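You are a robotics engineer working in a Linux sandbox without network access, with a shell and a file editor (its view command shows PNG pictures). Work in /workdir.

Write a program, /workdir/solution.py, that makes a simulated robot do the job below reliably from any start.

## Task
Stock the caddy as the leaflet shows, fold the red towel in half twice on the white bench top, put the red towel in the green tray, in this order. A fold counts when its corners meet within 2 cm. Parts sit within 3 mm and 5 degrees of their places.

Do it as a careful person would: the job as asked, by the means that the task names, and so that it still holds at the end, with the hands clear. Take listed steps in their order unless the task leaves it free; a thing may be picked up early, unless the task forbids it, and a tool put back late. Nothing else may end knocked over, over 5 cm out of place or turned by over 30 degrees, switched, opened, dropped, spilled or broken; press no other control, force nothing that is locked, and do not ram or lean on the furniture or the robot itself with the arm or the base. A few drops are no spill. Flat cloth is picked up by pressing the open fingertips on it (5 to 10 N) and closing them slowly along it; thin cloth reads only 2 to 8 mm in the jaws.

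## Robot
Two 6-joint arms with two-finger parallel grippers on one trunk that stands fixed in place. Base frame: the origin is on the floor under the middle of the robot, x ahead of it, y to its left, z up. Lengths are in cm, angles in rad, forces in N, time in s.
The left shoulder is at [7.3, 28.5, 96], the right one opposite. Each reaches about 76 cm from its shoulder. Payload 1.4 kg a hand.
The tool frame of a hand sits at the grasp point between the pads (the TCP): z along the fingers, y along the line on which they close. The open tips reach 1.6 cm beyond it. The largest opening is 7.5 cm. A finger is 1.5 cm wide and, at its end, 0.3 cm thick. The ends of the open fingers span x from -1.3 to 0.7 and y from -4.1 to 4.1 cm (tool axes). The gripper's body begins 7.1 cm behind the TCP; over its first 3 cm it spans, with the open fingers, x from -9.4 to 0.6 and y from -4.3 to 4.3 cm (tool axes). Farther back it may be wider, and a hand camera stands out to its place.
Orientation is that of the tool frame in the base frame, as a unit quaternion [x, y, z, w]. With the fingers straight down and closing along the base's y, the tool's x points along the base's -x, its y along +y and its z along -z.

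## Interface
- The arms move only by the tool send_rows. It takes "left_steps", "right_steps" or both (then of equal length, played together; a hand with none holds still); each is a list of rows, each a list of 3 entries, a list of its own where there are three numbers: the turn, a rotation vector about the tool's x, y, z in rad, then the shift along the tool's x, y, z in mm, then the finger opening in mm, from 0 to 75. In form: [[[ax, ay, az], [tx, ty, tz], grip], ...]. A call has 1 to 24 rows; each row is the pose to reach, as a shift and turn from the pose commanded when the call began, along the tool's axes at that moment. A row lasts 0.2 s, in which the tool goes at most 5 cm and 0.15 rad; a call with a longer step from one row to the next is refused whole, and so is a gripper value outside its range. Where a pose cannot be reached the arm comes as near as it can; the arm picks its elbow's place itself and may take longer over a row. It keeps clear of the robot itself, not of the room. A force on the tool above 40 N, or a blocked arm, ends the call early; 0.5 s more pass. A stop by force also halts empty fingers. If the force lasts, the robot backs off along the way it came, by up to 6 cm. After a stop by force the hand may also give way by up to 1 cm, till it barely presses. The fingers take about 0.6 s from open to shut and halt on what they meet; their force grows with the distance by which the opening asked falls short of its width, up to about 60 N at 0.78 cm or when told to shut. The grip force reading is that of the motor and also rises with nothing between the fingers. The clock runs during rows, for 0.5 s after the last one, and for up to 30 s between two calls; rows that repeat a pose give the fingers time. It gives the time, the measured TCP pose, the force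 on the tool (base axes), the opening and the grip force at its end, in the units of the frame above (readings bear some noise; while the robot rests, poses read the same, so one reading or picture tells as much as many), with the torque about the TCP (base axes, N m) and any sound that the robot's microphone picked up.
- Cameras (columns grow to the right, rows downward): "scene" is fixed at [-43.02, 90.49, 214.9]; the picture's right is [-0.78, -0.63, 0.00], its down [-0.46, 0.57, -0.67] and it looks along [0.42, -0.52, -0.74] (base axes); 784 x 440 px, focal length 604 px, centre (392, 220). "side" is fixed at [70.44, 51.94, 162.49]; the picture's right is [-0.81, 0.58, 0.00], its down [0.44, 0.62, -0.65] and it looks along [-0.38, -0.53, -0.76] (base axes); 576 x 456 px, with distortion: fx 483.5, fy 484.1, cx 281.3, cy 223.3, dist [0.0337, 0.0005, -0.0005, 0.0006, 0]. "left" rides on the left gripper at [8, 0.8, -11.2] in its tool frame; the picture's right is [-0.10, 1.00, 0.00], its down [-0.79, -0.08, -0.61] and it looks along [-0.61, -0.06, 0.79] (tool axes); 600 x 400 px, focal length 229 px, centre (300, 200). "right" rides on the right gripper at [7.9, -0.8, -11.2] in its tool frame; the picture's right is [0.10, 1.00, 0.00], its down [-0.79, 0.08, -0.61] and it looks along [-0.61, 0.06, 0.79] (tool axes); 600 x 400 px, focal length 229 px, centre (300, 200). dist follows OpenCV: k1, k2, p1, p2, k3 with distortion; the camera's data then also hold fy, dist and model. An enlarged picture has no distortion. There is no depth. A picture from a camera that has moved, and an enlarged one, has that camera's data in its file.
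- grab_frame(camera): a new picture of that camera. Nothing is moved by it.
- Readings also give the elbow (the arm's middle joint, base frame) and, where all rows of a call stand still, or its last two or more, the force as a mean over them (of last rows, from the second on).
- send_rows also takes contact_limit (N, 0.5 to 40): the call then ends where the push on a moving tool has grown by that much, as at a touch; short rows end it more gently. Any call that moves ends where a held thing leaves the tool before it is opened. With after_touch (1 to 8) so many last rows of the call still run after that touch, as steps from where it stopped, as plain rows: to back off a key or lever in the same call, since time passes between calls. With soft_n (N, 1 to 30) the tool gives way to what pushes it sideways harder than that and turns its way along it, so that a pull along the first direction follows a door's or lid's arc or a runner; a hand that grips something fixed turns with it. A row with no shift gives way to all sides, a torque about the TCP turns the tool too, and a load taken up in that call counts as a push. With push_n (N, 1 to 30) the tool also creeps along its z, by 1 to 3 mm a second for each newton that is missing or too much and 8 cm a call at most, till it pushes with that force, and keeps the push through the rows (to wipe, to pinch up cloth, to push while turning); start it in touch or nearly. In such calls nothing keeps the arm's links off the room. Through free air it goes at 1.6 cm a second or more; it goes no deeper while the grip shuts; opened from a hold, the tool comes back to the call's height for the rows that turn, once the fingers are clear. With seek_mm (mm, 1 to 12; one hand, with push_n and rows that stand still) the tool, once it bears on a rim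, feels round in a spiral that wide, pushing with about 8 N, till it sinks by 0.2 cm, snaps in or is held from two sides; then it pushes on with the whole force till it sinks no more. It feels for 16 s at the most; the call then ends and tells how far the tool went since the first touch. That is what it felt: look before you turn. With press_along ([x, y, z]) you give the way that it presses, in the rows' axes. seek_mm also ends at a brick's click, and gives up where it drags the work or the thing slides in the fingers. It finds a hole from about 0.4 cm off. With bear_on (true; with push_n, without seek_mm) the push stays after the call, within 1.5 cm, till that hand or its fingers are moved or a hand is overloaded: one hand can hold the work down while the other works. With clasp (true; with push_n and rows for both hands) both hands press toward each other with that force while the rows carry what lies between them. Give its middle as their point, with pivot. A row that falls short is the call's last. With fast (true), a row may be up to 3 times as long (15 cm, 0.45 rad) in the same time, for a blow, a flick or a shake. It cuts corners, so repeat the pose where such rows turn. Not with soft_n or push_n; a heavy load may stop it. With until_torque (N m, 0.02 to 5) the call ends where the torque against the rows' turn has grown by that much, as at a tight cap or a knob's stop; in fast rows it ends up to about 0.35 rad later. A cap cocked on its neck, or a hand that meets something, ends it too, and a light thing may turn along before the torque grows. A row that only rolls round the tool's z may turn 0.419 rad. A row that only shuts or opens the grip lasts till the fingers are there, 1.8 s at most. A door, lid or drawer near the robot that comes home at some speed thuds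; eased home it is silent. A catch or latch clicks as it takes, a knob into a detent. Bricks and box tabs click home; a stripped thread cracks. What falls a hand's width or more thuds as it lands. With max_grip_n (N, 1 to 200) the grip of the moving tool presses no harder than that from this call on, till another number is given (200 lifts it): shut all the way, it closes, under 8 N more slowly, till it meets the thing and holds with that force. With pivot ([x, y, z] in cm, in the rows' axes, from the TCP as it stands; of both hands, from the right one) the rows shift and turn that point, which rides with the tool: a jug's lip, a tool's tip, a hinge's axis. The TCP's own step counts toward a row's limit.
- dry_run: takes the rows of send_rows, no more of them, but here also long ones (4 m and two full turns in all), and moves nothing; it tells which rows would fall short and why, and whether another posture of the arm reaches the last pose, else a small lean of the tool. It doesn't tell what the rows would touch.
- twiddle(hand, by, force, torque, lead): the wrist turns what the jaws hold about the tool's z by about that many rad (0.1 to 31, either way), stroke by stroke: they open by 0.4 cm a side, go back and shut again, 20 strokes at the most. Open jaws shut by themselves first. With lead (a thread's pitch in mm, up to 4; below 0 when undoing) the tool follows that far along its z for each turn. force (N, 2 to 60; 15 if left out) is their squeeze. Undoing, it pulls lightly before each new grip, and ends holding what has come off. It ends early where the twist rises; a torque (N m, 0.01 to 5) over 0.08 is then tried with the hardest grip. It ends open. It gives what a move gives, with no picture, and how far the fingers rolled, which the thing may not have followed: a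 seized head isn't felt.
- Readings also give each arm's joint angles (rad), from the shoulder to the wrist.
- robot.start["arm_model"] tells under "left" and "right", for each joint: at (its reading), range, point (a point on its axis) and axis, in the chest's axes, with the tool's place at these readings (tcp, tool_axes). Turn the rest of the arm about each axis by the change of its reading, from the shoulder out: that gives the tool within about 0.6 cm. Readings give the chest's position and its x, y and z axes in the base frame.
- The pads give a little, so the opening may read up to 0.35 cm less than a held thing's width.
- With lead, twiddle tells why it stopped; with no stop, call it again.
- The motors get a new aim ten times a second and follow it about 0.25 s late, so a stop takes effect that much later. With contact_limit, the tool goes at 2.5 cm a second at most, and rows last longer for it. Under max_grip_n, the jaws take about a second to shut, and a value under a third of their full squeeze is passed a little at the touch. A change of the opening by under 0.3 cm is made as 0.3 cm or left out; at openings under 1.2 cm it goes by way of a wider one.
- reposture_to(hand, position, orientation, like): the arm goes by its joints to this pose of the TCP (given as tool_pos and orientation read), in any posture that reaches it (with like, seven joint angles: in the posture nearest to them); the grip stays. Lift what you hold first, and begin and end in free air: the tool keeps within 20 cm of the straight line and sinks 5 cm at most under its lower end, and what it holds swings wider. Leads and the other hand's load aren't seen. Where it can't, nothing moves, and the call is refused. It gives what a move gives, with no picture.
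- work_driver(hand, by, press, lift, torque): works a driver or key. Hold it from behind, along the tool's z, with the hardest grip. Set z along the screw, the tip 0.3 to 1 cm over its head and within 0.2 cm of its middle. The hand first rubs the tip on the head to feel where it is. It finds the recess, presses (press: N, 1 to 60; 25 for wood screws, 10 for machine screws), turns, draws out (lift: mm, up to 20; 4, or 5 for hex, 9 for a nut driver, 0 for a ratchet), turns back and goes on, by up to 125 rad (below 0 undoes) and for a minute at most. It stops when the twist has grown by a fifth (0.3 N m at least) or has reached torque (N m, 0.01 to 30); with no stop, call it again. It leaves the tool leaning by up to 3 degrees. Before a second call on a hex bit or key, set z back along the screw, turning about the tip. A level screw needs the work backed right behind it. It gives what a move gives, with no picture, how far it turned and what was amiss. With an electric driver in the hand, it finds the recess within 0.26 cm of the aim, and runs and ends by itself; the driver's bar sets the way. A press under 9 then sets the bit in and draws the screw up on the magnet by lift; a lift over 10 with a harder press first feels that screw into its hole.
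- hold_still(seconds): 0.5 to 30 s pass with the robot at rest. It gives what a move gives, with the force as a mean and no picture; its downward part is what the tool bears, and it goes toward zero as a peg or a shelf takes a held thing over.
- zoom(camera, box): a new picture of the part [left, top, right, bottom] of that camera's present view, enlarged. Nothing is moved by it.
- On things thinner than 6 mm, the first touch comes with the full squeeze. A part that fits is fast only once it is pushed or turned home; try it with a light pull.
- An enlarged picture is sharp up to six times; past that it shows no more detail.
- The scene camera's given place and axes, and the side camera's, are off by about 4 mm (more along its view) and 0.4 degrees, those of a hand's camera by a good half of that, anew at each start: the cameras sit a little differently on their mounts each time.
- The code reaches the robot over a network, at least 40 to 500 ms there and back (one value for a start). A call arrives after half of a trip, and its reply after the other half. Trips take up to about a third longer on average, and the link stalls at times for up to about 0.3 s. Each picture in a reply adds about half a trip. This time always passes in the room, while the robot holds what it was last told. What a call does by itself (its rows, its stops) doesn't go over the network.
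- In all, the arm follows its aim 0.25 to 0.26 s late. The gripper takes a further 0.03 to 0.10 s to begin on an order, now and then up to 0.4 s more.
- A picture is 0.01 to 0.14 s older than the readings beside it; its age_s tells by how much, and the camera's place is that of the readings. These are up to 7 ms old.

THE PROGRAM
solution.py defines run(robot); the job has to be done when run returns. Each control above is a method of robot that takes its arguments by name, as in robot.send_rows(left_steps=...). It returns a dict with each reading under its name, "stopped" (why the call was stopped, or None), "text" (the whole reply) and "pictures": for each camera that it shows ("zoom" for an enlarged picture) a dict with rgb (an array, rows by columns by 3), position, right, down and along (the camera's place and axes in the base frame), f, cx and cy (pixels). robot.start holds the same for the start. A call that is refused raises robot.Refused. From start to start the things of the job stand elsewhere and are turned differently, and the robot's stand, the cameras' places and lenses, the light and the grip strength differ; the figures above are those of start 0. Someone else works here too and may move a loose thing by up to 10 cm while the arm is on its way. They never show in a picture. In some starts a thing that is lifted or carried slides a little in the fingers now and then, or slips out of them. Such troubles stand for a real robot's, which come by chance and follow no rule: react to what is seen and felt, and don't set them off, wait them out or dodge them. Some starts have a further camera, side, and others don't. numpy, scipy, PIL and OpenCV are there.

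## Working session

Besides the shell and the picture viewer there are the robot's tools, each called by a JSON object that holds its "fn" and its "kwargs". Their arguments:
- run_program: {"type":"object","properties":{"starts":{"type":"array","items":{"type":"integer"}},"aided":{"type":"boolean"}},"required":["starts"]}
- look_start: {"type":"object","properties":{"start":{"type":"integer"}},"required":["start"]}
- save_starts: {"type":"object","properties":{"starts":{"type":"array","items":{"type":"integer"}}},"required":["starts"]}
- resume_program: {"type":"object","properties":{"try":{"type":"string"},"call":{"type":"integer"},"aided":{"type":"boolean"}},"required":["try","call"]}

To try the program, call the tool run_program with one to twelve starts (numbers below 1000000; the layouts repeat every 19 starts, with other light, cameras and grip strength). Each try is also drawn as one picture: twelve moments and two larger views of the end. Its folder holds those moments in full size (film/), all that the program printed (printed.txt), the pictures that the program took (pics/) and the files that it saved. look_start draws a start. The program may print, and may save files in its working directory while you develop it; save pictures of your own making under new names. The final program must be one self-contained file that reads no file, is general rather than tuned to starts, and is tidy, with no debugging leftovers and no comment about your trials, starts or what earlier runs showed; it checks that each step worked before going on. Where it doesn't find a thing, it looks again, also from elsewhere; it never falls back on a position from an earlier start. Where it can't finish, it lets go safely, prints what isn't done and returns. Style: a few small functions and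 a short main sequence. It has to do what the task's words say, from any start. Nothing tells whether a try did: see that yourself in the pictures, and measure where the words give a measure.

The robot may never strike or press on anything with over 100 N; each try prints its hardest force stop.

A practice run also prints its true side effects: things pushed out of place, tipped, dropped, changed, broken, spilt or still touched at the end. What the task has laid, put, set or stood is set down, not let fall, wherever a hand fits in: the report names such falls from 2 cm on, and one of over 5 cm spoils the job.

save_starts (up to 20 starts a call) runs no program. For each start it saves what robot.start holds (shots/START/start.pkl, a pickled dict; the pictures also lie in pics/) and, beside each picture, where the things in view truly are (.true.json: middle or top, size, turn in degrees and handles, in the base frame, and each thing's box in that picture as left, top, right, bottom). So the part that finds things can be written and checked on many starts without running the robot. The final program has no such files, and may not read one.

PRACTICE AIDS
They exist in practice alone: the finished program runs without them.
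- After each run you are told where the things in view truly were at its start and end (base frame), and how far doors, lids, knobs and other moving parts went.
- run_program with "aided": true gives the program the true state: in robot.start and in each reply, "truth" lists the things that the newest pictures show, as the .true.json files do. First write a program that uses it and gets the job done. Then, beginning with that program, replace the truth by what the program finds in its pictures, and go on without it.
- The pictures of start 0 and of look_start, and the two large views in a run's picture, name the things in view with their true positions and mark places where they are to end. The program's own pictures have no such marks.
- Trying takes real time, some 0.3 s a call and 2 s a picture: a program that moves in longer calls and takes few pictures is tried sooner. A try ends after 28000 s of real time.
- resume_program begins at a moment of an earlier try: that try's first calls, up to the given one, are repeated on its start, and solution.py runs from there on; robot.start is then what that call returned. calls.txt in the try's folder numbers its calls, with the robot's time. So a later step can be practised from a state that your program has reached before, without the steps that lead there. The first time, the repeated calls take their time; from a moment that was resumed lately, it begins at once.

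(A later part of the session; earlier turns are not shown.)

```bash
cd /workdir && cat src/d_items.py src/e_survey.py src/f_plan.py
```

```text
# ---------------------------------------------------------------- the things to stock

# Round things as cylinders from the label up, each (radius, bottom, top, coloured, rounding of the top edge).
# A wax block as half its thickness, half its length and its height.
ZINC = [(1.3, 1.35, 3.5, True, 0), (1.27, 4.7, 7.1, True, 0.2)]
STACKS = {"spray": [(1.75, 1.95, 7.4, True, 0), (1.085, 8.74, 10.9, False, 0.24)],
          "lotion": [(2.25, 2.44, 8.6, True, 0), (1.28, 10.22, 12.0, False, 0.24)],
          "horn": [(2.0, 1.74, 6.3, True, 0), (0.76, 7.6, 9.1, False, 0), (1.78, 12.48, 12.5, True, 0.02)],
          "yellow": ZINC, "blue": ZINC, "green": ZINC, "pink": ZINC}
WAX, WAX_BAND, WAX_ROUND = (1.11, 4.1, 5.5), 2.37, 0.42
GRIP_HEIGHT = {"spray": 6.6, "lotion": 7.7, "horn": 6.1, "grey": 4.9, "teal": 4.9,
               "yellow": 6.0, "blue": 6.0, "green": 6.0, "pink": 6.0}


def thickness(name):
    return 2 * (STACKS[name][0][0] if name in STACKS else WAX[0])


def height(name):
    return STACKS[name][-1][2] if name in STACKS else WAX[2]


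def gap(points, T, half, radius, top):
    """How far points are from an upright box with rounded edges."""
    p = apply(inv(T), points)
    flat = abs(p[..., :2]) - half
    both = np.stack([norm(np.maximum(flat, 0), axis=-1) + np.minimum(flat.max(-1), 0) - radius, p[..., 2] - top], -1)
    return norm(np.maximum(both, 0), axis=-1) + np.minimum(both.max(-1), 0)


def solids(name, T):
    if name in STACKS:
        return [(T, (0, 0), radius, min(top + 0.9, height(name))) for radius, _, top, *_ in STACKS[name]]
    return [(T, WAX[:2], 0, WAX[2])]


def round_outline(name, eye):
    """The edges of a round thing that are seen from a place in its frame."""
    parts = []
    for radius, bottom, top, coloured, rounding in STACKS[name]:
        colour, flank = name if coloured else None, np.degrees(np.arccos(min(radius / norm(eye[:2]), 1)))
        levels = np.linspace(bottom, top - rounding, 8 if parts else 16)
        N = np.repeat(np.c_[ray(heading(eye) + np.array([-flank, flank])), [0, 0]], len(levels), 0)
        sides = colour, segments(radius * N + np.tile(levels, 2)[:, None] * UP, UP), N
        N = np.c_[ray(heading(eye) + np.linspace(-0.85, 0.85, 20) * flank), np.zeros(20)]
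        hem = None if parts else name, segments(radius * N + bottom * UP, np.cross(N, UP)), np.tile(-UP, (20, 1))
        parts += [hem] if top - bottom < 1 else [sides] if parts and coloured else [sides, hem]
    N = np.c_[ray(heading(eye) + np.linspace(110, 250, 20)), np.zeros(20)]
    core = (radius - rounding) * N + (top - rounding) * UP
    return parts + [(colour, *rounded_edge(core, np.cross(N, UP), N + UP, rounding, eye))]


def rounded_edge(core, along, outward, rounding, eye):
    """The outline of an edge that is rounded about a line of points, and its normals."""
    N = unit(np.cross(along, core - eye))
    N *= np.sign((N * outward).sum(-1, keepdims=True))
    return segments(core + rounding * N, along), N


def wax_outline(name, eye):
    """The same for a wax block: its outline, and the borders of its band on the faces in sight."""
    axes, centre = np.eye(3), UP * WAX[2] / 2
    half = np.array(WAX) - centre
    faces = [(k, s) for k in range(3) for s in (-1, 1)]
    seen = [(k, s) for k, s in faces if s * (eye - centre)[k] > half[k] - WAX_ROUND]
    parts = []
    for k, s in seen:
        for j, t in [(j, t) for j, t in faces if j != k and (j, t) not in seen]:
            i, outward = 3 - j - k, s * axes[k] + t * axes[j]
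            run = np.linspace(-1, 1, int(5 * half[i]) + 2) * (half[i] - WAX_ROUND)
            core = centre + (half - WAX_ROUND) * outward + run[:, None] * axes[i]
            P, N = rounded_edge(core, axes[i], outward, WAX_ROUND, eye)
            banded = abs(core[:, 1]) < WAX_BAND
            parts += [(colour, P[which], N[which]) for colour, which in ((name, banded), (None, ~banded)) if which.any()]
        for t in (-1, 1) if k != 1 and s * (eye - centre)[k] > half[k] + 2 else ():
            run = np.linspace(-1, 1, 10)[:, None] * (half[2 - k] - WAX_ROUND) * axes[2 - k]
            border = centre + s * half * axes[k] + t * WAX_BAND * axes[1] + run
            parts.append((name, segments(border, axes[2 - k]), np.tile(t * axes[1], (10, 1))))
    return parts


def item_outline(name, T=np.eye(4)):
    """The outline of a thing that has the pose T in the frame to be fitted."""
    def outline(eye):
        parts = (round_outline if name in STACKS else wax_outline)(name, apply(inv(T), eye))
        return [(colour, apply(T, P), N @ T[:3, :3].T) for colour, P, N in parts]
    return outline


def hull(name, T, margin=0.0, bottom=0.0):
    """Points round a thing, from some height up."""
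    if name not in STACKS:
        x, y = np.add(WAX[:2], margin)
        return apply(T, grid([-x, x], [-y, y], [bottom, WAX[2] + margin]).reshape(-1, 3))
    rings = [(STACKS[name][0][0], bottom)] + [(radius, min(top + 0.9, height(name))) for radius, _, top, *_ in STACKS[name]]
    return apply(T, [(*(radius + margin) * d, z) for radius, z in rings for d in ray(np.arange(0, 360, 20))])


def round_evidence(view, name, feet, yaw):
    """How much a round thing seems to stand at each place, and how much of it is in sight there."""
    radius, bottom, top, *_ = STACKS[name][0]
    top = height(name) if STACKS[name] is ZINC else top
    toward = unit((view.T[:3, 3] - feet) * [1, 1, 0])
    aside = np.cross(UP, toward)

    def look(spots):
        uv = view.project(np.stack([feet + a * toward + b * aside + z * UP for a, b, z in spots], 1))
        return view.sample(view.like(name), uv).mean(1), view.clear(uv).mean(1)

    levels = np.linspace(bottom + 0.5, top - 0.3, 5)
    inner, seen = look([(a * radius, b * radius, z) for a, b in ((1, 0), (0.5, 0.7), (0.5, -0.7)) for z in levels])
    flanks, _ = look([(0, b * (radius + 0.7), z) for b in (-1, 1) for z in levels])
    ends, _ = look([(radius + 0.5, 0, 0), (-STACKS[name][-1][0] - 0.5, 0, height(name) + 0.5)])
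    return inner - 0.8 * flanks - 0.4 * ends, seen


def wax_evidence(view, name, feet, yaw):
    """The same for a wax block: a coloured band between two pale ends."""
    R = standing((0, 0), yaw)[:3, :3]
    face = np.sign((view.T[:3, 3] - feet) @ R[:, 0])[:, None] * R[:, 0]

    def look(image, ys):
        spots = [feet + face * x + y * R[:, 1] + z * UP for y in ys for x, z in ((-0.5, 5.5), (0.5, 5.5), (1.1, 4.7))]
        uv = view.project(np.stack(spots, 1))
        return view.sample(image, uv).mean(1), view.clear(uv).mean(1)

    band, seen = look(view.like(name), (-1.6, 0, 1.6))
    dark, _ = look(view.light, (-1.6, 0, 1.6))
    pale = np.minimum(*[look(view.like("pale"), (s * 2.9, s * 3.5))[0] for s in (-1, 1)])
    light = np.minimum(*[look(view.light, (s * 2.9, s * 3.5))[0] for s in (-1, 1)])
    return np.sqrt(band) * pale * np.clip((light - dark) / 0.45, 0, 1), seen


def candidates(views, name, places, count):
    """The poses among the places, well apart, at which the views show most of a thing's colours."""
    feet = np.c_[places, np.full(len(places), BENCH)]
    middle = feet + UP * 5
    feet = feet[sum(view.sample(view.like(name), view.project(middle[:, None]))[:, 0] for view in views) > 0.15]
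    if not len(feet):
        return []
    yaws, scores = [0] if name in STACKS else range(0, 180, 10), []
    for yaw in yaws:
        found = np.array([(round_evidence if name in STACKS else wax_evidence)(view, name, feet, yaw) for view in views])
        weight = np.clip(found[:, 1] * 2.5 - 1.5, 0, 1)
        scores.append((found[:, 0] * weight).sum(0) / (weight.sum(0) + 0.5))
    scores, poses = np.array(scores), []
    while len(poses) < count and scores.max() > 0.1:
        k, i = np.unravel_index(scores.argmax(), scores.shape)
        poses.append(standing(feet[i], yaws[k]))
        scores[:, norm(feet - feet[i], axis=1) < 1.6] = 0
    return poses


def fit_standing(view, name, T):
    """Fit a thing that stands near a pose. Returns its pose and the share of its edges that fit."""
    spread = [0.006, 0.006, 0 if name in STACKS else 0.15, 1.0, 1.0, 0.15]
    x, _, share = fit_outline(view, item_outline(name), T, np.diag(np.square(spread)), 0.7)
    F = nudged(T, x)
    middle = apply(F, UP * GRIP_HEIGHT[name])
    return standing(middle, heading(F[:, 0])), share


def in_sight(view, name, T):
    return view.clear(view.project(hull(name, T))).mean() > 0.75


def search_item(views, name, places, count=3):
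    """The pose among the places at which a thing's edges fit the views best, and how well they do."""
    best = 0.0, None
    for T in candidates(views, name, places, count):
        fits = [fit_standing(view, name, T) for view in views if in_sight(view, name, T)]
        for F, _ in fits:
            alike = [(G, share) for G, share in fits if norm(G[:2, 3] - F[:2, 3]) < 0.8]
            score = sum(share for _, share in alike) / (0.5 + 0.5 * len(fits))
            best = max(best, (score, max(alike, key=lambda fit: fit[1])[0]), key=lambda option: option[0])
    return best[::-1]


# ---------------------------------------------------------------- looking about

TRAVEL = 98.0


def bearing(hand, place):
    return heading(np.subtract(place[:2], FOOT[hand][:2, 3]))


def viewpoint(hand, target, turn, tilt, z):
    """A tool pose at height z whose camera has the target ahead of the fingers, turned and tilted as near as can be."""
    for share in (1, 0.75, 0.5, 0.25, 0):
        for more in range(tilt, tilt + 35 if share else 70, 4):
            yaw = bearing(hand, target) + share * turn
            T = tool((0, 0, z), yaw, more)
            eye = apply(T, (8, 0, -11.2))
            ahead = (eye[2] - target[2]) * np.tan(np.radians(more + 13))
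            T = shifted(T, [*(target[:2] - ahead * ray(yaw) - eye[:2]), 0])
            if reachable(hand, T):
                return T
    raise Failed(f"the {hand} hand finds no place from which to see {np.round(target)}")


def rise(rig, hands):
    """Go straight up, clear of everything."""
    low = {hand: rig.at(hand) for hand in hands if rig.at(hand)[2, 3] < TRAVEL - 2.5}
    return low and rig.move({hand: [within_reach(hand, raised(T, min(T[2, 3] + up, TRAVEL))) for up in (3, 7, 30)]
                             for hand, T in low.items()}, 15)


def travel(rig, goals):
    return rise(rig, goals) or rig.move({hand: [T] for hand, T in goals.items()}, 22, by_joints=True)


def parked(hand):
    return tool((24, 40 * SIDE[hand], 102), 25 * SIDE[hand], 15)


def seat(rig, name, z=-POCKET_DEPTH):
    """The pose of a thing in its pocket, or with its foot at some other height over the rim."""
    return rig.caddy() @ pose((*POCKETS[name][:2], z))


def caddy_bounds(rig):
    return apply(rig.caddy(), grid([-9.5, 9.5], [-11, 11], [0]).reshape(-1, 3))


def find_caddy(rig, filled=()):
    """Search the bench for the caddy: with the cameras as they stand, then from other places."""
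    for place in (None, (50, -35), (50, 0), (65, -45), (38, -30)):
        if place:
            target = np.array([*place, BENCH])
            travel(rig, {"left": parked("left"), "right": viewpoint("right", target, 0, 15, 101)})
        for camera in [camera for camera in ("scene", "side", "right") if camera in rig.lenses]:
            view = rig.look(camera)
            for yaws in (range(-24, 25, 6), range(30, 331, 6)):
                T, score = search_caddy(view, filled, (52, -12), 42, yaws)
                if score > 0.45:
                    return rig.reset("caddy", [*T[:2, 3], heading(T[:, 0])])
    raise Failed("the caddy is not to be seen")


def hide_stock(rig, view, filled):
    for name in filled:
        view.hide(hull(name, seat(rig, name), 0.2, POCKET_DEPTH))


def learn_from_caddy(rig, camera, filled=()):
    view = rig.look(camera, caddy_bounds(rig))
    yaw = heading(rig.caddy()[:, 0])
    guess, score = search_caddy(view, filled, rig.caddy()[:2, 3], 6, yaw + np.arange(-9, 10, 1.5))
    hide_stock(rig, view, filled)
    return score > 0.3 and rig.learn(view, guess) > 0.3


def calibrate(rig):
    """Look at the caddy from several sides with each hand, to learn where the hands and cameras truly are."""
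    views = {"right": [(0, 22, 97), (50, 18, 95), (15, 40, 95), (-35, 25, 96), (65, 30, 97)],
             "left": [(0, 40, 100), (-28, 45, 97), (-15, 30, 103)]}
    for hand, other in (("right", "left"), ("left", "right")):
        for turn, tilt, z in views[hand]:
            centre = rig.caddy()[:3, 3]
            travel(rig, {hand: viewpoint(hand, centre, turn, tilt, z), other: parked(other)})
            learn_from_caddy(rig, hand)
    travel(rig, {hand: parked(hand) for hand in SIDE})
    for camera in set(rig.lenses) - set(SIDE):
        learn_from_caddy(rig, camera)


def survey(rig, names):
    """Where these things stand on the bench: seen from before the caddy, and from elsewhere if need be."""
    places = grid(np.arange(16, 74, 0.5), np.arange(-72, 12, 0.5), [BENCH]).reshape(-1, 3)
    places = places[gap(places, rig.caddy(), CADDY[:2], 0, 0) > 0.5, :2]
    views, found = [], {}
    for spots in ([(-20, 19), (-21, 1), (-20, -16)], [(-7, -20), (-14, -6), (-6, 22)], [(-26, -12), (-26, 14), (-12, 32)]):
        for spot in spots:
            target = np.r_[np.maximum(rig.caddy()[:2, 3] + spot, [24, -60]), BENCH]
            travel(rig, {"right": viewpoint("right", target, -0.6 * bearing("right", target), 8, 100)})
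            views.append(rig.look("right"))
        for name in sorted(names, key=lambda name: name == "grey"):
            if found.get(name, (None, 0))[1] < 0.8:
                T, score = found[name] = search_item(views, name, places)
                places = places[norm(places - T[:2, 3], axis=1) > 3.5] if score >= 0.8 else places
        if min(score for _, score in found.values()) >= 0.8:
            break
    return {name: T for name, (T, score) in found.items() if score > 0.55}


# ---------------------------------------------------------------- planning a grasp

PLATE = (pose((4, 0, 0)), (12, 45), 0, 86.0)
POST = {hand: (FOOT[hand], (0, 0), 7.0, 5.0) for hand in SIDE}


def clearance(rig, T, opening, things):
    """How near the right hand comes to the things, the caddy, the robot's plate and the room behind and beside them."""
    points, caddy = apply(T, hand_points("right", opening)), rig.caddy()
    boxes = [solid for name, at in things.items() for solid in solids(name, at)]
    boxes += [PLATE, POST["right"], (caddy, CADDY[:2], 0, 0)]
    wrist = apply(T, np.negative(TCP))
    arm = np.r_[points, [wrist + [*(12 * ray(bearing("right", wrist))), 0] @ np.diag([T[2, 2] ** 2] * 3)]]
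    behind = caddy[0, 3] + 12 + 0.5 * (arm[:, 2] - BENCH) - arm[:, 0]
    beside = arm[:, 1] - (caddy[1, 3] - 33)
    return min(behind.min(), beside.min(), *(gap(points, *box).min() for box in boxes))


def merit(rig, T, opening, things):
    """How good a tool pose is: clear of things first, with an easy wrist second."""
    q = joints("right", T)
    return min(clearance(rig, T, opening, things), 1.5) - 0.06 * q[5] ** 2 - 0.1 * (q[4] - np.pi / 2) ** 2


def best_pose(rig, name, at, hold, opening, things, rise=0.0):
    """The best tool pose for a thing that is at a pose and is held so; a round thing may be turned any way."""
    best = -np.inf, None
    for turn in range(0, 360, 10 if name in STACKS else 180):
        upright = at @ pose(turn=UP * np.radians(turn)) @ hold
        try:
            above = within_reach("right", shifted(upright, UP * rise), 0 if name in STACKS else 20, at[:3, 3], [0])
            T = within_reach("right", shifted(above, -UP * rise), 0 if name in STACKS else 6, at[:3, 3], [0])
        except Failed:
            continue
        score = merit(rig, T, opening, things) - 0.05 * angle_between(T, upright)
        best = max(best, (score, T), key=lambda option: option[0])
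    return best


def plan_grasp(rig, name, things):
    """The tool pose at which to take a thing so that it can also be put in its pocket."""
    others = {other: at for other, at in things.items() if other != name}
    best = -np.inf, None
    for tilt in range(0, 57, 7):
        hold = tool((0, 0, GRIP_HEIGHT[name]), 90, tilt)
        take, T = best_pose(rig, name, things[name], hold, thickness(name) + 1.8, others, 3)
        put, _ = best_pose(rig, name, seat(rig, name), hold, thickness(name) + 0.8, others, 5)
        score = min(take, put) + 0.3 * max(take, put) - 0.01 * abs(tilt - (21 if name in STACKS else 10))
        best = max(best, (score, T), key=lambda option: option[0])
    if best[0] < -1.0:
        raise Failed(f"the hand has no room to take the {name} thing")
    return best[1]
```

```bash
cd /workdir && cat src/g_stock.py src/i_cloth.py; cat dev/build.sh dev/xlog.py dev/wr.py
```

```text
# ---------------------------------------------------------------- stocking the caddy

def stands_near(view, name, T, span):
    """The pose of a thing if it stands within a span of this one, else None."""
    axis = np.arange(-span, span + 0.1, 0.4)
    fits = fit_standing(view, name, T), search_item([view], name, T[:2, 3] + grid(axis, axis).reshape(-1, 2))
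    found, score = max(fits, key=lambda fit: fit[1])
    return found if score > 0.5 else None


def holds(rig):
    return rig.opening["right"] == 0 and rig.width("right") > 1.0


def look_again(rig, name, T):
    """Where a thing stands now, seen from a little farther off; None if it is not near its old pose."""
    travel(rig, {"right": viewpoint("right", T[:3, 3], 0, 12, TRAVEL)})
    return stands_near(rig.look("right", hull(name, T, 6)), name, T, 4)


def take(rig, name, things):
    """Grip a thing where it stands. Returns its pose in the tool's frame, or None if it was not there."""
    grasp = plan_grasp(rig, name, things)
    above = within_reach("right", shifted(grasp, UP * (height(name) - GRIP_HEIGHT[name] + 3.5)))
    rig.opening["right"] = thickness(name) + 1.8
    if travel(rig, {"right": within_reach("right", raised(above, TRAVEL))}) or rig.move({"right": [above]}):
        return None
    found = stands_near(rig.look("right", hull(name, things[name], 2.5)), name, things[name], 1.6)
    if found is None:
        found = look_again(rig, name, things[name])
        if found is None or norm((found - things[name])[:2, 3]) > 1.6:
            return None
        rig.move({"right": [within_reach("right", raised(above, TRAVEL))]}, by_joints=True)
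    turn = 0 if name in STACKS else (heading(found[:, 0]) - heading(things[name][:, 0]) + 90) % 180 - 90
    grasp = shifted(turned(grasp, UP * np.radians(turn), things[name][:3, 3]), (found - things[name])[:3, 3])
    things[name] = found
    for up in (height(name) - GRIP_HEIGHT[name] + 2.2, 1.0, 0.0):
        if rig.move({"right": [within_reach("right", shifted(grasp, UP * up))]}, 8):
            return None
    rig.grip(["right"], [0], max_grip_n=40)
    if abs(rig.width("right") - thickness(name)) > 0.5:
        rig.grip(["right"], [thickness(name) + 1.8])
        return None
    held = inv(rig.at("right")) @ found
    across = apply(held, UP * GRIP_HEIGHT[name])[1]
    return shifted(held, (0, -across, 0))


def see_held(rig, view, name, held):
    """The held thing's pose in the tool's frame, which may have slid or swung in the fingers; None if not seen."""
    T, prior = rig.at("right"), np.diag(np.square([0.015, 0.1, 0.015, 0.5, 0.2, 0.5]))
    best = 0.0, None
    for swing, slide in grid([0, -0.12, 0.12, -0.26, 0.26, -0.42, 0.42], [0, 0.8, 1.6, 2.4]).reshape(-1, 2):
        guess = pose(turn=(0, swing, 0)) @ held @ pose(-UP * slide)
        x, _, share = fit_outline(view, item_outline(name, guess), T, prior, 0.45)
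        best = max(best, (share, pose(x[3:], x[:3]) @ guess), key=lambda option: option[0])
        if share > 0.62:
            break
    return best[1] if best[0] > 0.35 else None


def sight(rig, name, held, filled):
    """Look past the held thing at the caddy. Returns the thing's pose in the tool's frame, or None if the caddy is gone."""
    near = apply(seat(rig, name, 0), grid([-6, 6], [-6, 6], [0]).reshape(-1, 3))
    for nudge in (0.1, 0.3):
        view = rig.look("right", np.r_[hull(name, rig.at("right") @ held, 0.5), near])
        free = view.free.copy()
        view.hide(hull(name, rig.at("right") @ held, 0.3))
        hide_stock(rig, view, filled)
        if rig.learn(view, nudge=nudge) > 0.5:
            view.free = free
            seen = see_held(rig, view, name, held)
            return held if seen is None else seen
    return None


def over_pocket(rig, name, held, aim, z):
    """The tool pose, turned about as the aim is, that has the held thing's foot at a height over its pocket's rim."""
    at = seat(rig, name, z)
    step = 1 if name in STACKS else 180
    options = [at @ pose(turn=UP * np.radians(turn)) @ inv(held) for turn in range(0, 360, step)]
    T = max(options, key=lambda T: np.trace(T[:3, :3].T @ aim[:3, :3]))
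    return within_reach("right", T, pivot=at[:3, 3])


def foot(rig, name, held):
    return apply(inv(seat(rig, name, 0)) @ rig.at("right") @ held, (0, 0, 0))


def lower_in(rig, name, held, aim, aside):
    """Lower the held thing by steps, each making up for the miss of the one before. Tells whether it went in."""
    for z in (1.5, 0.9, 0.4, -0.3, -0.7, -0.9):
        if rig.move({"right": [shifted(over_pocket(rig, name, held, aim, z), aside)]}, 5):
            return False
        if foot(rig, name, held)[2] < -0.7:
            break
    left = foot(rig, name, held)[2] + POCKET_DEPTH
    if left > POCKET_DEPTH - 0.5:
        return False
    rig.send({"right": [rig.read("right"), shifted(rig.read("right"), -UP * (left + 0.1))]})
    return foot(rig, name, held)[2] < 0.9 - POCKET_DEPTH


def approach(rig, name, held, aim, filled):
    """Bring the held thing close over its pocket. Returns its pose in the tool's frame, or None if the caddy is gone."""
    if norm(foot(rig, name, held)[:2]) > 2:
        pocket = seat(rig, name, 0)[:3, 3]
        turn = np.clip(heading(-aim[:, 0]) - bearing("right", pocket), -35, 35)
        travel(rig, {"right": viewpoint("right", pocket - [3, 0, 0], turn, 18, TRAVEL + 2)})
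        held = sight(rig, name, held, filled) if holds(rig) else held
        if held is None or not holds(rig):
            return held
        travel(rig, {"right": within_reach("right", raised(over_pocket(rig, name, held, aim, 0), TRAVEL))})
    rig.move({"right": [over_pocket(rig, name, held, aim, 2.8)]}, 10)
    rig.move({"right": [over_pocket(rig, name, held, aim, 2.1)]}, 5)
    return sight(rig, name, held, filled)


def put_in(rig, name, held, things, filled):
    """Carry the held thing to its pocket and set it in. Tells whether it went in."""
    others = {other: T for other, T in things.items() if other != name}
    for aside in [(0, 0), (0, 0), (-0.15, 0), (0.15, 0), (0, 0.15), (0, -0.15), (-0.3, 0), (0.3, 0)]:
        _, aim = best_pose(rig, name, seat(rig, name), inv(held), thickness(name) + 0.8, others, 5)
        if aim is None or not holds(rig):
            return False
        seen = approach(rig, name, held, aim, filled)
        if seen is None:
            refind_caddy(rig, things, filled)
            continue
        held = seen
        if holds(rig) and lower_in(rig, name, held, aim, standing((0, 0), heading(-aim[:, 0]))[:3, :2] @ aside):
            rig.grip(["right"], [thickness(name) + 1.0] * 2)
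            return True
        rig.move({"right": [within_reach("right", shifted(rig.at("right"), UP * 4))]}, 8)
    return False


def refind_caddy(rig, things, filled):
    travel(rig, {"right": parked("right")})
    find_caddy(rig, filled)
    for turn in (30, -20):
        travel(rig, {"right": viewpoint("right", rig.caddy()[:3, 3], turn, 20, 101)})
        learn_from_caddy(rig, "right", filled)
    things.update({name: seat(rig, name) for name in filled})


def is_seated(rig, name):
    """Rise from a pocket and see, from there or from beside it, whether its thing stands in it."""
    T, prior = seat(rig, name), np.diag(np.square([0.05, 0.05, 0.02, 0.3, 0.3, 0.5]))
    rise(rig, ["right"])
    for turn in (None, 30, -30):
        if turn:
            travel(rig, {"right": viewpoint("right", T[:3, 3], turn, 20, TRAVEL + 2)})
        x, _, share = fit_outline(rig.look("right", hull(name, T, 2.0)), item_outline(name), T, prior, 0.5)
        if share > 0.35 and norm(x[3:]) < 1.0 and norm(x[:2]) < 0.12:
            return True
    return False


def put_back(rig, name, grasp):
    """Stand the held thing where it was taken; it may have slid down in the fingers, so go gently."""
    travel(rig, {"right": within_reach("right", raised(grasp, TRAVEL))})
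    rig.move({"right": [within_reach("right", shifted(grasp, UP * 3))]}, 10)
    rig.move({"right": [within_reach("right", shifted(grasp, -UP * 0.3))]}, 3)
    rig.grip(["right"], [thickness(name) + 1.8] * 2)


def stock(rig, name, things, filled):
    """One try at taking a thing to its pocket. Tells whether it now stands there."""
    held = take(rig, name, things) if name in things else None
    if held is None:
        return False
    grasp = rig.at("right")
    try:
        return put_in(rig, name, held, things, filled) and is_seated(rig, name)
    finally:
        if holds(rig):
            put_back(rig, name, grasp)


def stock_caddy(rig, names=POCKETS):
    things, filled = survey(rig, list(POCKETS)), []
    for name in names:
        for _ in range(4):
            if stock(rig, name, things, filled):
                break
            rise(rig, ["right"])
            rig.opening["right"] = 7.5
            things = {**survey(rig, [other for other in POCKETS if other not in filled]),
                      **{other: things[other] for other in filled}}
        else:
            raise Failed(f"the {name} thing is not in its pocket")
        things[name] = seat(rig, name)
        filled.append(name)


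# ---------------------------------------------------------------- handling cloth

def jaws(hand, xy, lift, yaw, lean=0.0, most=60):
    """The tool pose with the fingertips over a place, as upright as reach and the robot's body allow; None if there is none."""
    tip = np.array([*xy[:2], BENCH + lift])
    for tilt in sorted(range(-16, most + 1, 2), key=lambda tilt: abs(tilt - 4)):
        T = tool((0, 0, 0), yaw, tilt, lean)
        T = shifted(T, tip + UP * 0.6 * abs(np.sin(np.radians(tilt))) - apply(T, (0, 0, 1.6)))
        if reachable(hand, T) and min(gap(apply(T, hand_points(hand, 4)), *box).min() for box in (PLATE, POST[hand])) > 2.5:
            return T
    return None


def fingertips(hand, xy, lift, yaw, lean=0.0):
    """The same, with the yaw giving way toward the arm's own direction where it must."""
    toward = (bearing(hand, xy) - yaw + 180) % 360 - 180
    for share in np.arange(0, 1.01, 0.1):
        T = jaws(hand, xy, lift, yaw + share * toward, lean * (1 - share), 70 if abs(toward) * (1 - share) < 35 else 40)
        if T is not None:
            return T
    raise Failed(f"{np.round(xy)} is out of the {hand} hand's reach")


def tips(rig, hand):
    return apply(rig.at(hand), (0, 0, 1.6))


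def hover(rig, spots, opening, lift=6):
    """Bring each hand's open fingers over its spot, given as a place and a yaw."""
    for hand in spots:
        rig.opening[hand] = opening
    if any(norm(tips(rig, hand)[:2] - xy) > 6 for hand, (xy, _) in spots.items()):
        travel(rig, {hand: fingertips(hand, xy, 19, yaw) for hand, (xy, yaw) in spots.items()})
    rig.move({hand: [fingertips(hand, xy, lift, yaw)] for hand, (xy, yaw) in spots.items()}, 15)


def pinch(rig, spots, opening, depth=1.8):
    """Press the fingertips on the cloth, close them along it and lift a little. Tells whether each hand holds some."""
    for lift in (2.0, -depth):
        rig.move({hand: [fingertips(hand, xy, lift, yaw)] for hand, (xy, yaw) in spots.items()}, 7)
    if rig.grip(spots, [*np.arange(opening - 0.5, 0.9, -0.5), 0], max_grip_n=200):
        rig.move({hand: [shifted(rig.at(hand), -UP * depth)] for hand in spots}, 10)
        rig.grip(spots, [0])
    rig.move({hand: [shifted(rig.at(hand), UP * (depth + 2.5))] for hand in spots}, 7)
    return all(rig.width(hand) > 0.13 for hand in spots)


def let_go(rig, hands, opening=3.0, back=(0, 0)):
    rig.grip(hands, list(np.linspace(0, opening, 4)[1:]))
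    rig.move({hand: [within_reach(hand, shifted(rig.at(hand), [*back, 4]))] for hand in hands}, 6)
    rise(rig, hands)
#!/bin/bash
# build.sh [extra dev files...]
cd /workdir; cat src/[a-y]_*.py "$@" > solution.py; python3 -m py_compile solution.py && wc -l solution.py


# ---- development only
import pickle, time, os, traceback
np.set_printoptions(precision=2, suppress=True, linewidth=200)
_Rig = Rig
class Rig(_Rig):
    def __init__(s, robot):
        _Rig.__init__(s, robot); s.n = 0; s.tag = ''; s.t0 = time.time(); s.truth = robot.start.get('truth', []); s.extra = {}
    def view(s, camera, picture):
        v = _Rig.view(s, camera, picture)
        p = dict(picture); p['rgb'] = None
        with open('views.pkl', 'ab') as f:
            pickle.dump(dict(n=s.n, tag=s.tag, cam=camera, pic=p, png=cv2.imencode('.png', picture['rgb'])[1], T=v.T, white=v.white, errors=s.errors.copy(), doubt=s.doubt.copy(), mounts=s.mounts,
                             now={k: x for k, x in s.now.items() if k not in ('pictures', 'arm_model')}, truth=s.now.get('truth'), extra=dict(s.extra), at={h: s.at(h) for h in SIDE}), f)
        s.n += 1
        return v
    def send(s, paths, openings=None, **o):
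        r = _Rig.send(s, paths, openings, **o)
        if r: s.say('STOP', r[:110])
        for l in s.now['text'].split('\n'):
            if 'out of reach' in l or 'sound' in l or 'heard' in l: s.say('NOTE', l[:5], l[-110:], s.tag)
        if getattr(s,'trace',None): s.traced.append(s.trace())
        return r
    def say(s, *a):
        with open('log.txt','a') as f: print(f"[{s.now['t']:.0f} {time.time()-s.t0:.0f} p{s.n}]", *a, file=f)

KIND={'horn':'signal horn','lotion':'sun lotion bottle','spray':'sting spray can','teal':'lesson wax block','grey':'lesson wax block'}
def true_rel(rig,name):
    "true centre of the nearest such item, relative to its seat's centre, in the true caddy frame"
    tr=rig.now.get('truth') or [];c=[t for t in tr if t['name']=='lesson caddy' and 'centre' in t]
    if c: rig.tc=standing(c[0]['centre'],c[0]['yaw']+90,77)
    c=[t for t in tr if t['name']==KIND.get(name,'face zinc stick')]
    if not c or not hasattr(rig,'tc'): return None
    f=lambda t:apply(inv(rig.tc),t['centre'])-[*POCKETS[name][:2],height(name)/2]
    t=min(c,key=lambda t:norm(f(t)[:2]));return f(t),t['tilt']
def wrap(fn,before=None,after=None):
    f=globals()[fn]
    def g(*a,**k):
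        if before: before(*a,**k)
        r=f(*a,**k)
        if after: after(r,*a,**k)
        return r
    globals()[fn]=g
def _tag(t):
    def b(rig,name=None,*a,**k): rig.tag=t;rig.extra['name']=name if isinstance(name,str) else None
    return b
wrap('survey',_tag('survey'),lambda r,rig,names:rig.say('survey',{k:v[:2,3].round(1).tolist() for k,v in r.items()}))
def _tk(rig,name,things): rig.tag='take';rig.extra=dict(name=name,things=dict(things))
wrap('take',_tk,lambda r,rig,name,things:rig.say('take',name,r is not None,rig.width('right'),rig.now['right_gripper_force'],'moved',(things[name]-rig.extra['things'][name])[:2,3],'tilt',round(np.degrees(np.arcsin(-rig.at('right')[2,0])))))
def _sb(rig,name,held,filled): rig.tag='sight';rig.extra.update(name=name,item=held,filled=list(filled))
def _sa(r,rig,name,held,filled):
    if r is None: return rig.say('  sight NO CADDY')
    I=inv(seat(rig,name,0))@rig.at('right')@r;t=true_rel(rig,name)
    rig.say('  sight','NOITEM' if r is held else '','foot',foot(rig,name,r),'dheld',(r-held)[:3,3],round(angle_between(r,held),1),'err',t and apply(I,UP*height(name)/2)-UP*height(name)/2-t[0],'tilt',round(np.degrees(np.arccos(min(I[2,2],1))),1),t and t[1])
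wrap('sight',_sb,_sa)
def _lb(rig,name,held,aim,aside): rig.trace=lambda:foot(rig,name,held);rig.traced=[]
def _la(r,rig,name,held,aim,aside): rig.trace=None;rig.say('  lower',r,' '.join(str(v) for v in rig.traced[-5:]),len(rig.traced),'true',true_rel(rig,name))
wrap('lower_in',_lb,_la)
wrap('is_seated',_tag('seated'),lambda r,rig,name:rig.say('  seated',r,true_rel(rig,name)))
wrap('refind_caddy',lambda rig,*a:rig.say('REFIND'))

wrap('look_again',None,lambda r,rig,name,T:rig.say('LOOKAGAIN',name,None if r is None else (r-T)[:2,3]))
wrap('put_back',lambda rig,name,g:rig.say('PUTBACK',name))
```

```bash
cd /workdir && cat dev/e6.py dev/mock.py dev/vw.py dev/lib.py; cut -c1-300 dev/tab.py
```

```text
def corners(rig):
    t=[t for t in rig.now['truth'] if t['name']=='red towel']
    if t: rig.tw=t[0]
    return apply(rig.off,rig.tw['own_corners'])
def report(rig,tag,cams=()):
    C=corners(rig);rig.tag=tag;rig.extra=dict(off=rig.off)
    for c in cams:
        if c in rig.lenses: rig.look(c,None if c in SIDE else grid([C[:,0].min()-14,C[:,0].max()+14],[C[:,1].min()-20,C[:,1].max()+20],[74,max(80,tips(rig,'left')[2] if rig.width('left')<2.5 else 0)]).reshape(-1,3))
    C=corners(rig);rig.say(tag,'w',rig.width('left'),rig.width('right'),' | '.join(' '.join('%.1f'%v for v in c) for c in C),rig.tw['lies_open'],rig.tw['top_z'],'tips',*[tips(rig,h).round(1) for h in SIDE if rig.width(h)<2.5])
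    return C
def overview(rig,tag,m=None,hands=SIDE):
    C=corners(rig);m=np.array([(C[:,0].min()+C[:,0].max())/2,C[:,1].mean(),74]) if m is None else np.r_[m,74]
    for h in SIDE: rig.opening[h]=7.5
    P={h:viewpoint(h,m+[0,SIDE[h]*6*(len(hands)-1),0],0,8,108 if len(hands)>1 else 101) if h in hands else parked(h) for h in SIDE}
    travel(rig,P);return report(rig,tag,(*hands,'side'))
def lay_path(L,lam,drag=1.):
    return [(L+2+5*drag,L+3,0),(L+1+3*drag,L-1,0),(L-3,L-5,.3*lam),(L*.42,L*.36,.7*lam),(2.5,3.2,lam),(0,1.6,lam)]
def holding(hand,xy,lift,yaw,lean=0):
    tip=np.array([*xy[:2],BENCH+lift]);T=tool((0,0,0),yaw,4,lean)
    try: return within_reach(hand,shifted(T,tip-apply(T,(0,0,1.6))),pivot=tip)
    except Failed: return fingertips(hand,xy,lift,yaw,lean)
def spread_of(C): return max(norm((a-b)[:2]) for a in C for b in C)
def x_spread(rig,B,var):
    yc=B[1]-1;x0=max(B[0]-33,27);Y={'left':-45,'right':45}
    def both(x,z,w,lean=0): return {h:fingertips(h,(x,yc+SIDE[h]*w/2),z,Y[h],SIDE[h]*lean) for h in SIDE}
    def run_(L,speed=11): return rig.move({h:[l[h] for l in L] for h in SIDE},speed)
    C=overview(rig,'start');m=np.array(apply(rig.off,rig.tw['centre']))
    travel(rig,{'right':parked('right')})
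    for h,k,ins,op in (('left',0,1.0,3.6),('right',3,1.6,4.0)):
        C=corners(rig);d=unit((m-C[k])[:2]);xy=C[k][:2]+ins*d;sp={h:(xy,np.clip(heading(d),-50,35))}
        hover(rig,sp,op);report(rig,'over '+h,(h,))
        pinch(rig,sp,op);report(rig,'pinched '+h)
        if h=='left': rig.move({h:[holding(h,xy,3,0,-40)]},8)
    run_([both(x0+6,16,min(33,norm(tips(rig,'left')-tips(rig,'right'))+8)),both(x0+8,31,33)])
    for k in range(7):
        a=norm(tips(rig,'left')-tips(rig,'right'));run_([both(x0+8,31,a+1.4)],5);b=norm(tips(rig,'left')-tips(rig,'right'))
        if b-a<.7 or b>38.2: break
    w=b-.5;run_([both(x0+8,31,b-1.2)],5);report(rig,'hang1',('side',))
    xt=min(B[0]+2,66);xe=max(24,B[0]-34)
    run_([both(xt+2,30.5,w)]);run_([both(xt-4,26,w),both(xe+20,20,w),both(xe+10,9.5,w),both(xe+3.5,3,w),both(xe,1,w)]);report(rig,'laid1')
    let_go(rig,SIDE,3,(-1.5,0));return overview(rig,'flat1')
def x_fold1(rig,B,var,C):
    yc=B[1]-1;xB=max(B[0]-33,29.5)
    def both(x,z,w,lean=0): return {h:fingertips(h,(x,yc+SIDE[h]*w/2),z,-90*SIDE[h],SIDE[h]*lean) for h in SIDE}
    def run_(L,speed=11): return rig.move({h:[l[h] for l in L] for h in SIDE},speed)
    u=unit((C[0]-C[3])[:2]);v=np.array([u[1],-u[0]])
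    if rig.tw['lies_open']>.975 and min(norm(C[0]-C[1]),norm(C[2]-C[3]))>28: E={'left':(C[0]+C[1])[:2]/2,'right':(C[2]+C[3])[:2]/2}
    else: E={'left':C[0,:2]+14.5*v,'right':C[3,:2]+14.5*v};rig.say('not flat')
    G={h:(E[h]-SIDE[h]*u*1.6+.4*v,heading(-SIDE[h]*u)) for h in SIDE};w=norm(E['left']-E['right'])-3.2
    hover(rig,G,4.5);pinch(rig,G,4.5);report(rig,'lift2')
    xm=(E['left'][0]+E['right'][0])/2;run_([both(xm,8,w),both(xm,17,w)],8);report(rig,'hang2',('side',))
    run_([both(xB+1+d,z,w,l) for d,z,l in lay_path(13,30)],9);report(rig,'fold1 held')
    let_go(rig,SIDE,4.5,(-4,0))
    C=overview(rig,'fold1',(xB+7,yc));rig.say('F1',(C[0]-C[1]).round(1),(C[3]-C[2]).round(1));return C
def x_fold2(rig,B,var,C):
    s=var['s'];first,second=('left','right')[::s];op=var['op2']
    L=C[:2].mean(0)[:2];R=C[2:].mean(0)[:2];u=unit(L-R);v=np.array([u[1],-u[0]]);yaw=heading(v)
    m=(L+R)/2-s*.6*u;P={'left':m-1.7*v,'right':m-12.9*v}
    travel(rig,{h:parked(h) for h in SIDE})
    sp={first:(P[first],yaw)};hover(rig,sp,op);report(rig,'over3',(first,));pinch(rig,sp,op)
    rig.move({first:[holding(first,P[first],2.5,yaw,-s*50)]},8);report(rig,'lift3a')
    sp={second:(P[second],yaw)};rig.opening[second]=op
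    travel(rig,{second:holding(second,P[second]-s*u*8,16,yaw,s*15)});rig.move({second:[fingertips(second,P[second],5,yaw)]},10);report(rig,'over3b',(second,))
    pinch(rig,sp,op);report(rig,'lift3b',('side',))
    def two(c,z,yaw,l1,l2,w=var['w2']): return {h:holding(h,c+SIDE[h]*w/2*ray(yaw),z,yaw,-s*l1 if h==first else s*l2) for h in SIDE}
    def run_(L,speed=9): return rig.move({h:[l[h] for l in L] for h in SIDE},speed)
    c=(P['left']+P['right'])/2
    run_([two(c,10,yaw,40,10),two(c,23,yaw,35,20)]);report(rig,'hang3',('side','left','right'))
    E=np.array([c[0],np.clip(10,B[1]+4,B[1]+12) if s>0 else np.clip(-10,B[1]-14,B[1]-6)]);a=np.array([0,s])
    run_([two(E-a*d,z,0,35+l/2,20-l*2/3) for d,z,l in lay_path(19,30,var['drag'])]);report(rig,'fold2 held',('side',))
    rig.grip(SIDE,[1.5,3,4.5,5]);rig.move({h:[within_reach(h,shifted(rig.at(h),[*(a*(4 if h==first else 1)),4]))] for h in SIDE},6)
    rig.move({h:[within_reach(h,shifted(rig.at(h),[0,8*SIDE[h],12]))] for h in SIDE},12);rise(rig,SIDE)
    C=overview(rig,'fold2',E-a*10);rig.say('F2 %.1f'%spread_of(C),(C-C.mean(0)).round(1).tolist());return C
def x_transfer(rig,B,var,C):
    s=var['s'];kind,off,lam,op=var['t'];K=C.mean(0)[:2];h='left';travel(rig,{'right':parked('right')})
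    a=np.array([0,-s])*(-1 if kind=='A' else 1)       # outward from the gripped end
    G=K+[-off,0]+(a*19.5 if kind=='A' else 0);sg=int(a[1])
    if kind in 'AD':
        def face(depth,z,w):
            c=np.r_[-a*np.cos(np.radians(lam)),np.sin(np.radians(lam))];t=np.r_[G-a*depth,z]+c*(w/2+.3)
            return fingertips(h,t[:2],t[2],0,-sg*lam)
        rig.opening[h]=op;travel(rig,{h:face(-3,14,op)});rig.move({h:[face(-3,2,op)]},10);rig.move({h:[face(-2.5,-.7,op)]},5)
        d=.5 if lam>25 else -.5
        rig.move({h:[face(d,-.7,op)]},4);report(rig,'under4',(h,))
        W=list(np.arange(op-.7,1.3,-.7));T0=rig.read(h);F0=face(d,0,op)
        rig.send({h:[T0]+[shifted(T0,(face(d+.3*(op-w),0,w)-F0)[:3,3]) for w in W+W[-1:]]},W+[0]);yaw=0
    else:
        d=unit(np.array([-.8,s*1.])) if kind=='C' else -a
        yaw=heading(d);sp={h:(G+d*(2.6 if kind=='C' else 1.8),yaw)};hover(rig,sp,op);report(rig,'under4',(h,));pinch(rig,sp,op);lam=0
    report(rig,'pinch4',(h,))
    p=tips(rig,h)[:2];rig.move({h:[holding(h,p-a*d_,z,yaw,-sg*lam*f) for d_,z,f in ((1,5,.8),(7,13,.4),(13,27,0))]},8)
    report(rig,'lift4',('side',))
    tr=B[:2]+[-17,36];a2=ray(180);turn=90*sg
    E=tr+[-9.3,(7.3-off)*sg*(1 if kind!='C' else .75)]
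    P=[holding(h,E-a2*d,z+.4,yaw+turn,-sg*l*(kind in 'AD')) for d,z,l in [(21.5,26,0),(21,20,0)]+lay_path(19,28,.2)[2:]]
    rig.move({h:[holding(h,(tips(rig,h)[:2]+tr+[10,0])/2,27,yaw+turn/2)]+P[:1]},12);report(rig,'hang5',('side',))
    rig.move({h:P[1:]},8);report(rig,'tray held',('side',))
    let_go(rig,[h],4.5,a2*1.5);C=overview(rig,'end',tr,['left']);rig.say('END %.1f'%spread_of(C),(C-C.mean(0)).round(1).tolist(),'K',C.mean(0)[:2]-tr)
def x_towel(rig,s,var):
    B=apply(rig.off,[*TAB[s]['B'],74])
    C=x_spread(rig,B,var);C=x_fold1(rig,B,var,C);C=x_fold2(rig,B,var,C);x_transfer(rig,B,var,C)
ST=[18,2,0,15,9,12,14,7,3,4,6,8]
def VAR(s):
    i=ST.index(s%19)
    s_,t=[(-1,('D',5,30,7)),(1,('A',7.3,30,7)),(-1,('D',7.3,15,6)),(1,('D',5,15,6)),(1,('E',5,0,5.5)),(-1,('C',0,0,6.5))][i%6]
    return dict(s=s_,t=t,op2=[5.5,6.5][i//6],w2=[11.2,10.6][i//3%2],drag=[1,.5][i//2%2])
def run(robot):
    rig=Rig(robot);s=layout(robot)
    try:
        rig.tag='find';find_caddy(rig);rig.tag='cal';calibrate(rig)
        rig.off=rig.caddy()@inv(standing(np.add(TAB[s]['B'],[-8.5,-37.5]),0,77));rig.say('layout',s,VAR(s),rig.off[:2,3])
        try: stock_caddy(rig);rig.say('STOCKED')
        except Failed as e: rig.say('FAILED',e)
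        travel(rig,{'right':parked('right')});x_towel(rig,s,VAR(s))
    except Exception: rig.say(traceback.format_exc())
import sys,os,pickle,json,numpy as np
from scipy.spatial.transform import Rotation
from util import load,truth
G={};exec(compile(open('/workdir/solution.py').read(),'solution.py','exec'),G)
pose,inv,SIDE=G['pose'],np.linalg.inv,G['SIDE']
class Mock:
    class Refused(Exception): pass
    def __init__(s,k):
        s.start=load(k);s.start['truth']=truth(k,'side')+truth(k);s.r={a:b for a,b in s.start.items() if a!='pictures'};s.t=0
        s.T={h:pose(s.r[h+'_tool_pos'],Rotation.from_quat(s.r[h+'_orientation']).as_matrix()) for h in SIDE}
        s.m={h:inv(s.T[h])@G['camera_pose'](s.start['pictures'][h]) for h in SIDE}
    def send_rows(s,**k):
        for h in SIDE:
            if h+'_steps' in k:
                R=k[h+'_steps'];assert 1<=len(R)<=24;p=s.T[h];A=p
                for rv,t,g in R:
                    T=A@pose(np.array(t)/10,rv);d=G['twist'](inv(p)@T);p=T
                    assert np.linalg.norm(d[:3])<=.15 and np.linalg.norm(d[3:])<=5 and 0<=g<=75,(d,g)
                    q=G['joints'](h,T)
                    if not((q>G['JOINT_LOW']-[0,.08,.2,.05,.1,.08]).all() and (q<G['JOINT_HIGH']+[0,.05,.2,.05,.1,.08]).all()): print('  !!limit',h,T[:3,3].round(1),q.round(2))
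                s.T[h]=T;s.r[h+'_tool_pos']=T[:3,3].tolist();s.r[h+'_orientation']=Rotation.from_matrix(T[:3,:3]).as_quat().tolist();s.r[h+'_width']=g/10 or s.r.get('fakew',0);n=len(R)
        s.t+=.5+.2*n;s.r.update(t=s.t,stopped=None,text='');return dict(s.r)
    def pic(s,c):
        p=dict(s.start['pictures'][c])
        if c in SIDE: T=s.T[c]@s.m[c];p.update(position=T[:3,3],right=T[:3,0],down=T[:3,1],along=T[:3,2])
        return p
    def hold_still(s,seconds): return dict(s.r)
    def dry_run(s,**k): return dict(text='')
    def grab_frame(s,camera): return dict(pictures={camera:s.pic(camera)})
    def zoom(s,camera,box):
        h,w=s.start['pictures'][camera]['rgb'].shape[:2];assert 0<=box[0]<box[2]<=w and 0<=box[1]<box[3]<=h,box
        return dict(pictures={'zoom':s.pic(camera)})
import lib
def fake(k):
    it=lib.true_items(k)
    G['survey']=lambda rig,names:{n:it[n] for n in names}
    G['stands_near']=lambda view,name,T,span:T
    G['sight']=lambda rig,name,held,filled:held
    G['is_seated']=lambda rig,name:G['rise'](rig,['right']) or True
    G['holds']=lambda rig:rig.opening['right']==0
    c0=G.setdefault('c0',G['corners']);B=lib.bench_of(k);x0=max(B[0]-33,27);y=B[1]
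    def corners(rig):
        C=c0(rig);t=rig.tag;var=G['VAR'](k);rig.tw['lies_open']=.99
        xe=max(24,B[0]-34)-1;xB=max(B[0]-33,29.5)
        if t in('flat1','lift2'): return np.array([(xe,y+19.5,74),(xe+29,y+19.5,74),(xe+29,y-21.5,74),(xe,y-21.5,74)])
        x=xB+14.6
        if t in('fold1 held','fold1','over3'): return np.array([(x,y+19.5,74),(x,y+19.5,74),(x,y-21.5,74),(x,y-21.5,74)])
        if t in('fold2 held','fold2','over4','end'): return np.array([(x,np.clip(10,y+4,y+12)-19 if var['s']>0 else np.clip(-10,y-14,y-6)+19,74)]*4)
        return C
    tk=G.setdefault('tk',G['take']);G['take']=lambda rig,name,things:(rig.robot.r.update(fakew=G['thickness'](name)),tk(rig,name,things))[1]
    G['corners']=corners;G['stock_caddy']=G['stock_caddy'] if len(sys.argv)>2 else lambda rig:None
    G['calibrate']=lambda rig:None
    G['find_caddy']=lambda rig:rig.reset('caddy',[*(lib.bench_of(k)[:2]+[-8.5,-37.5]),0])
os.makedirs('/tmp/mock',exist_ok=True);os.chdir('/tmp/mock')
for k in eval(sys.argv[1]):
    print('=====',k);fake(k);G['run'](Mock(k));os.system('rm -f views.pkl; grep -v "^.[0-9 p]*. [a-z0-9 ]* w \\|F1\\|F2\\|END" log.txt|cut -c1-200; rm -f log.txt')
from lib import *
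import sys
def views(run):
    out=[]
    with open(glob.glob(f'/workdir/runs/{run}')[0]+'/views.pkl','rb') as f:
        while True:
            try: out.append(pickle.load(f))
            except EOFError: return out
def img(e): return cv2.imdecode(e['png'],1)
def mkview(e):
    v=View(e['cam'],dict(e['pic'],rgb=img(e)),e['T'],e['white'])
    if e['cam'] in SIDE: v.hide_hand(inv(e['mounts'][e['cam']]),e['now'][e['cam']+'_width'])
    return v
def tile(i,label,H=300):
    h,w=i.shape[:2]
    if w>1.5*h: i=i[:,(w-int(1.5*h))//2:][:,:int(1.5*h)]
    i=cv2.resize(i,(int(i.shape[1]*H/h),H),interpolation=cv2.INTER_AREA).copy();cv2.putText(i,label,(5,16),0,.5,(255,255,0),1);return i
if __name__=='__main__':
    ims=[]
    for run in sys.argv[1].split(','):
        for e in views(run):
            n,tag,cam=e['n'],e['tag'],e['cam'];name=e['extra'].get('name')
            if eval(sys.argv[2]): ims.append(tile(img(e),f"{run.split('t')[-1]}:{n} {cam} {tag}",int(sys.argv[4]) if len(sys.argv)>4 else 260))
    sheet(ims,int(sys.argv[3]) if len(sys.argv)>3 else 4,'/workdir/v/a.png');print(len(ims))
import glob
from util import load,truth,sheet,pic,pickle,Image,json
for _f in sorted(glob.glob('/workdir/src/[a-y]_*.py')): exec(compile(open(_f).read(),_f,'exec'))
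np.set_printoptions(precision=2,suppress=True,linewidth=170)
def camT(c): return pose(c['position'],Rotation.from_matrix(np.stack([c['right'],c['down'],c['along']],1)).as_matrix())
def bench_of(s): return np.array([t for t in truth(s) if t['name']=='white bench top'][0]['top'])
def draw(view,outline,T,k=1,im=None,col=(0,255,0)):
    if im is None: im=cv2.resize(view.rgb.astype(np.uint8),None,fx=k,fy=k,interpolation=cv2.INTER_CUBIC)
    for c,P,N in outline(apply(inv(T),view.T[:3,3])):
        for p in view.project(apply(T,P[:,0])): cv2.circle(im,tuple(np.clip(np.rint((p*k-.5)*8),-1e6,1e6).astype(int)),6,col if c else (255,255,255),-1,cv2.LINE_AA,3)
    return im
ORDER=['horn','lotion','spray','teal','grey','pink','green','blue','yellow']
def true_items(s):
    """true start places by colour name (union over the cameras' lists)"""
    best=max((truth(s,c) for c in ('scene','side','right','left')),key=lambda T:sum(t['name'].split()[-1] in('horn','bottle','can','block','stick') for t in T))
    T=[t for t in best if t['name'].split()[-1] in('horn','bottle','can','block','stick')]
    assert len(T)==9,s
    return {n:standing(t['centre'],t['yaw']+90) for n,t in zip(ORDER,T)}
def rd(r,h): return pose(r[h+'_tool_pos'],Rotation.from_quat(r[h+'_orientation']).as_matrix())
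class FakeRobot:
    def __init__(s,start): s.start=start
def bounds(name,T,m=0): return hull(name,T,m,-m)

TAB={0: {'key': [18.6, -63.1, 27.3, -1.2], 'B': [56.6, -3.0], 'items': {'horn': [(30.0), (-32.8), -91], 'lotion': [(25.6), (-50.3), -70], 'spray': [(26.9), (-41.4), 83], 'teal': [(27.7), (-61.5), 25], 'grey': [(34.0), (-41.8), -172], 'pink': [(46.4), (-61.5), 135], 'green': [(42.3), (-55.6), -11], '
def layout(robot):
    k=np.array(robot.start['right_tool_pos'][:2]+robot.start['left_tool_pos'][:2])
    return min(TAB,key=lambda s:norm(k-TAB[s]['key']))
```

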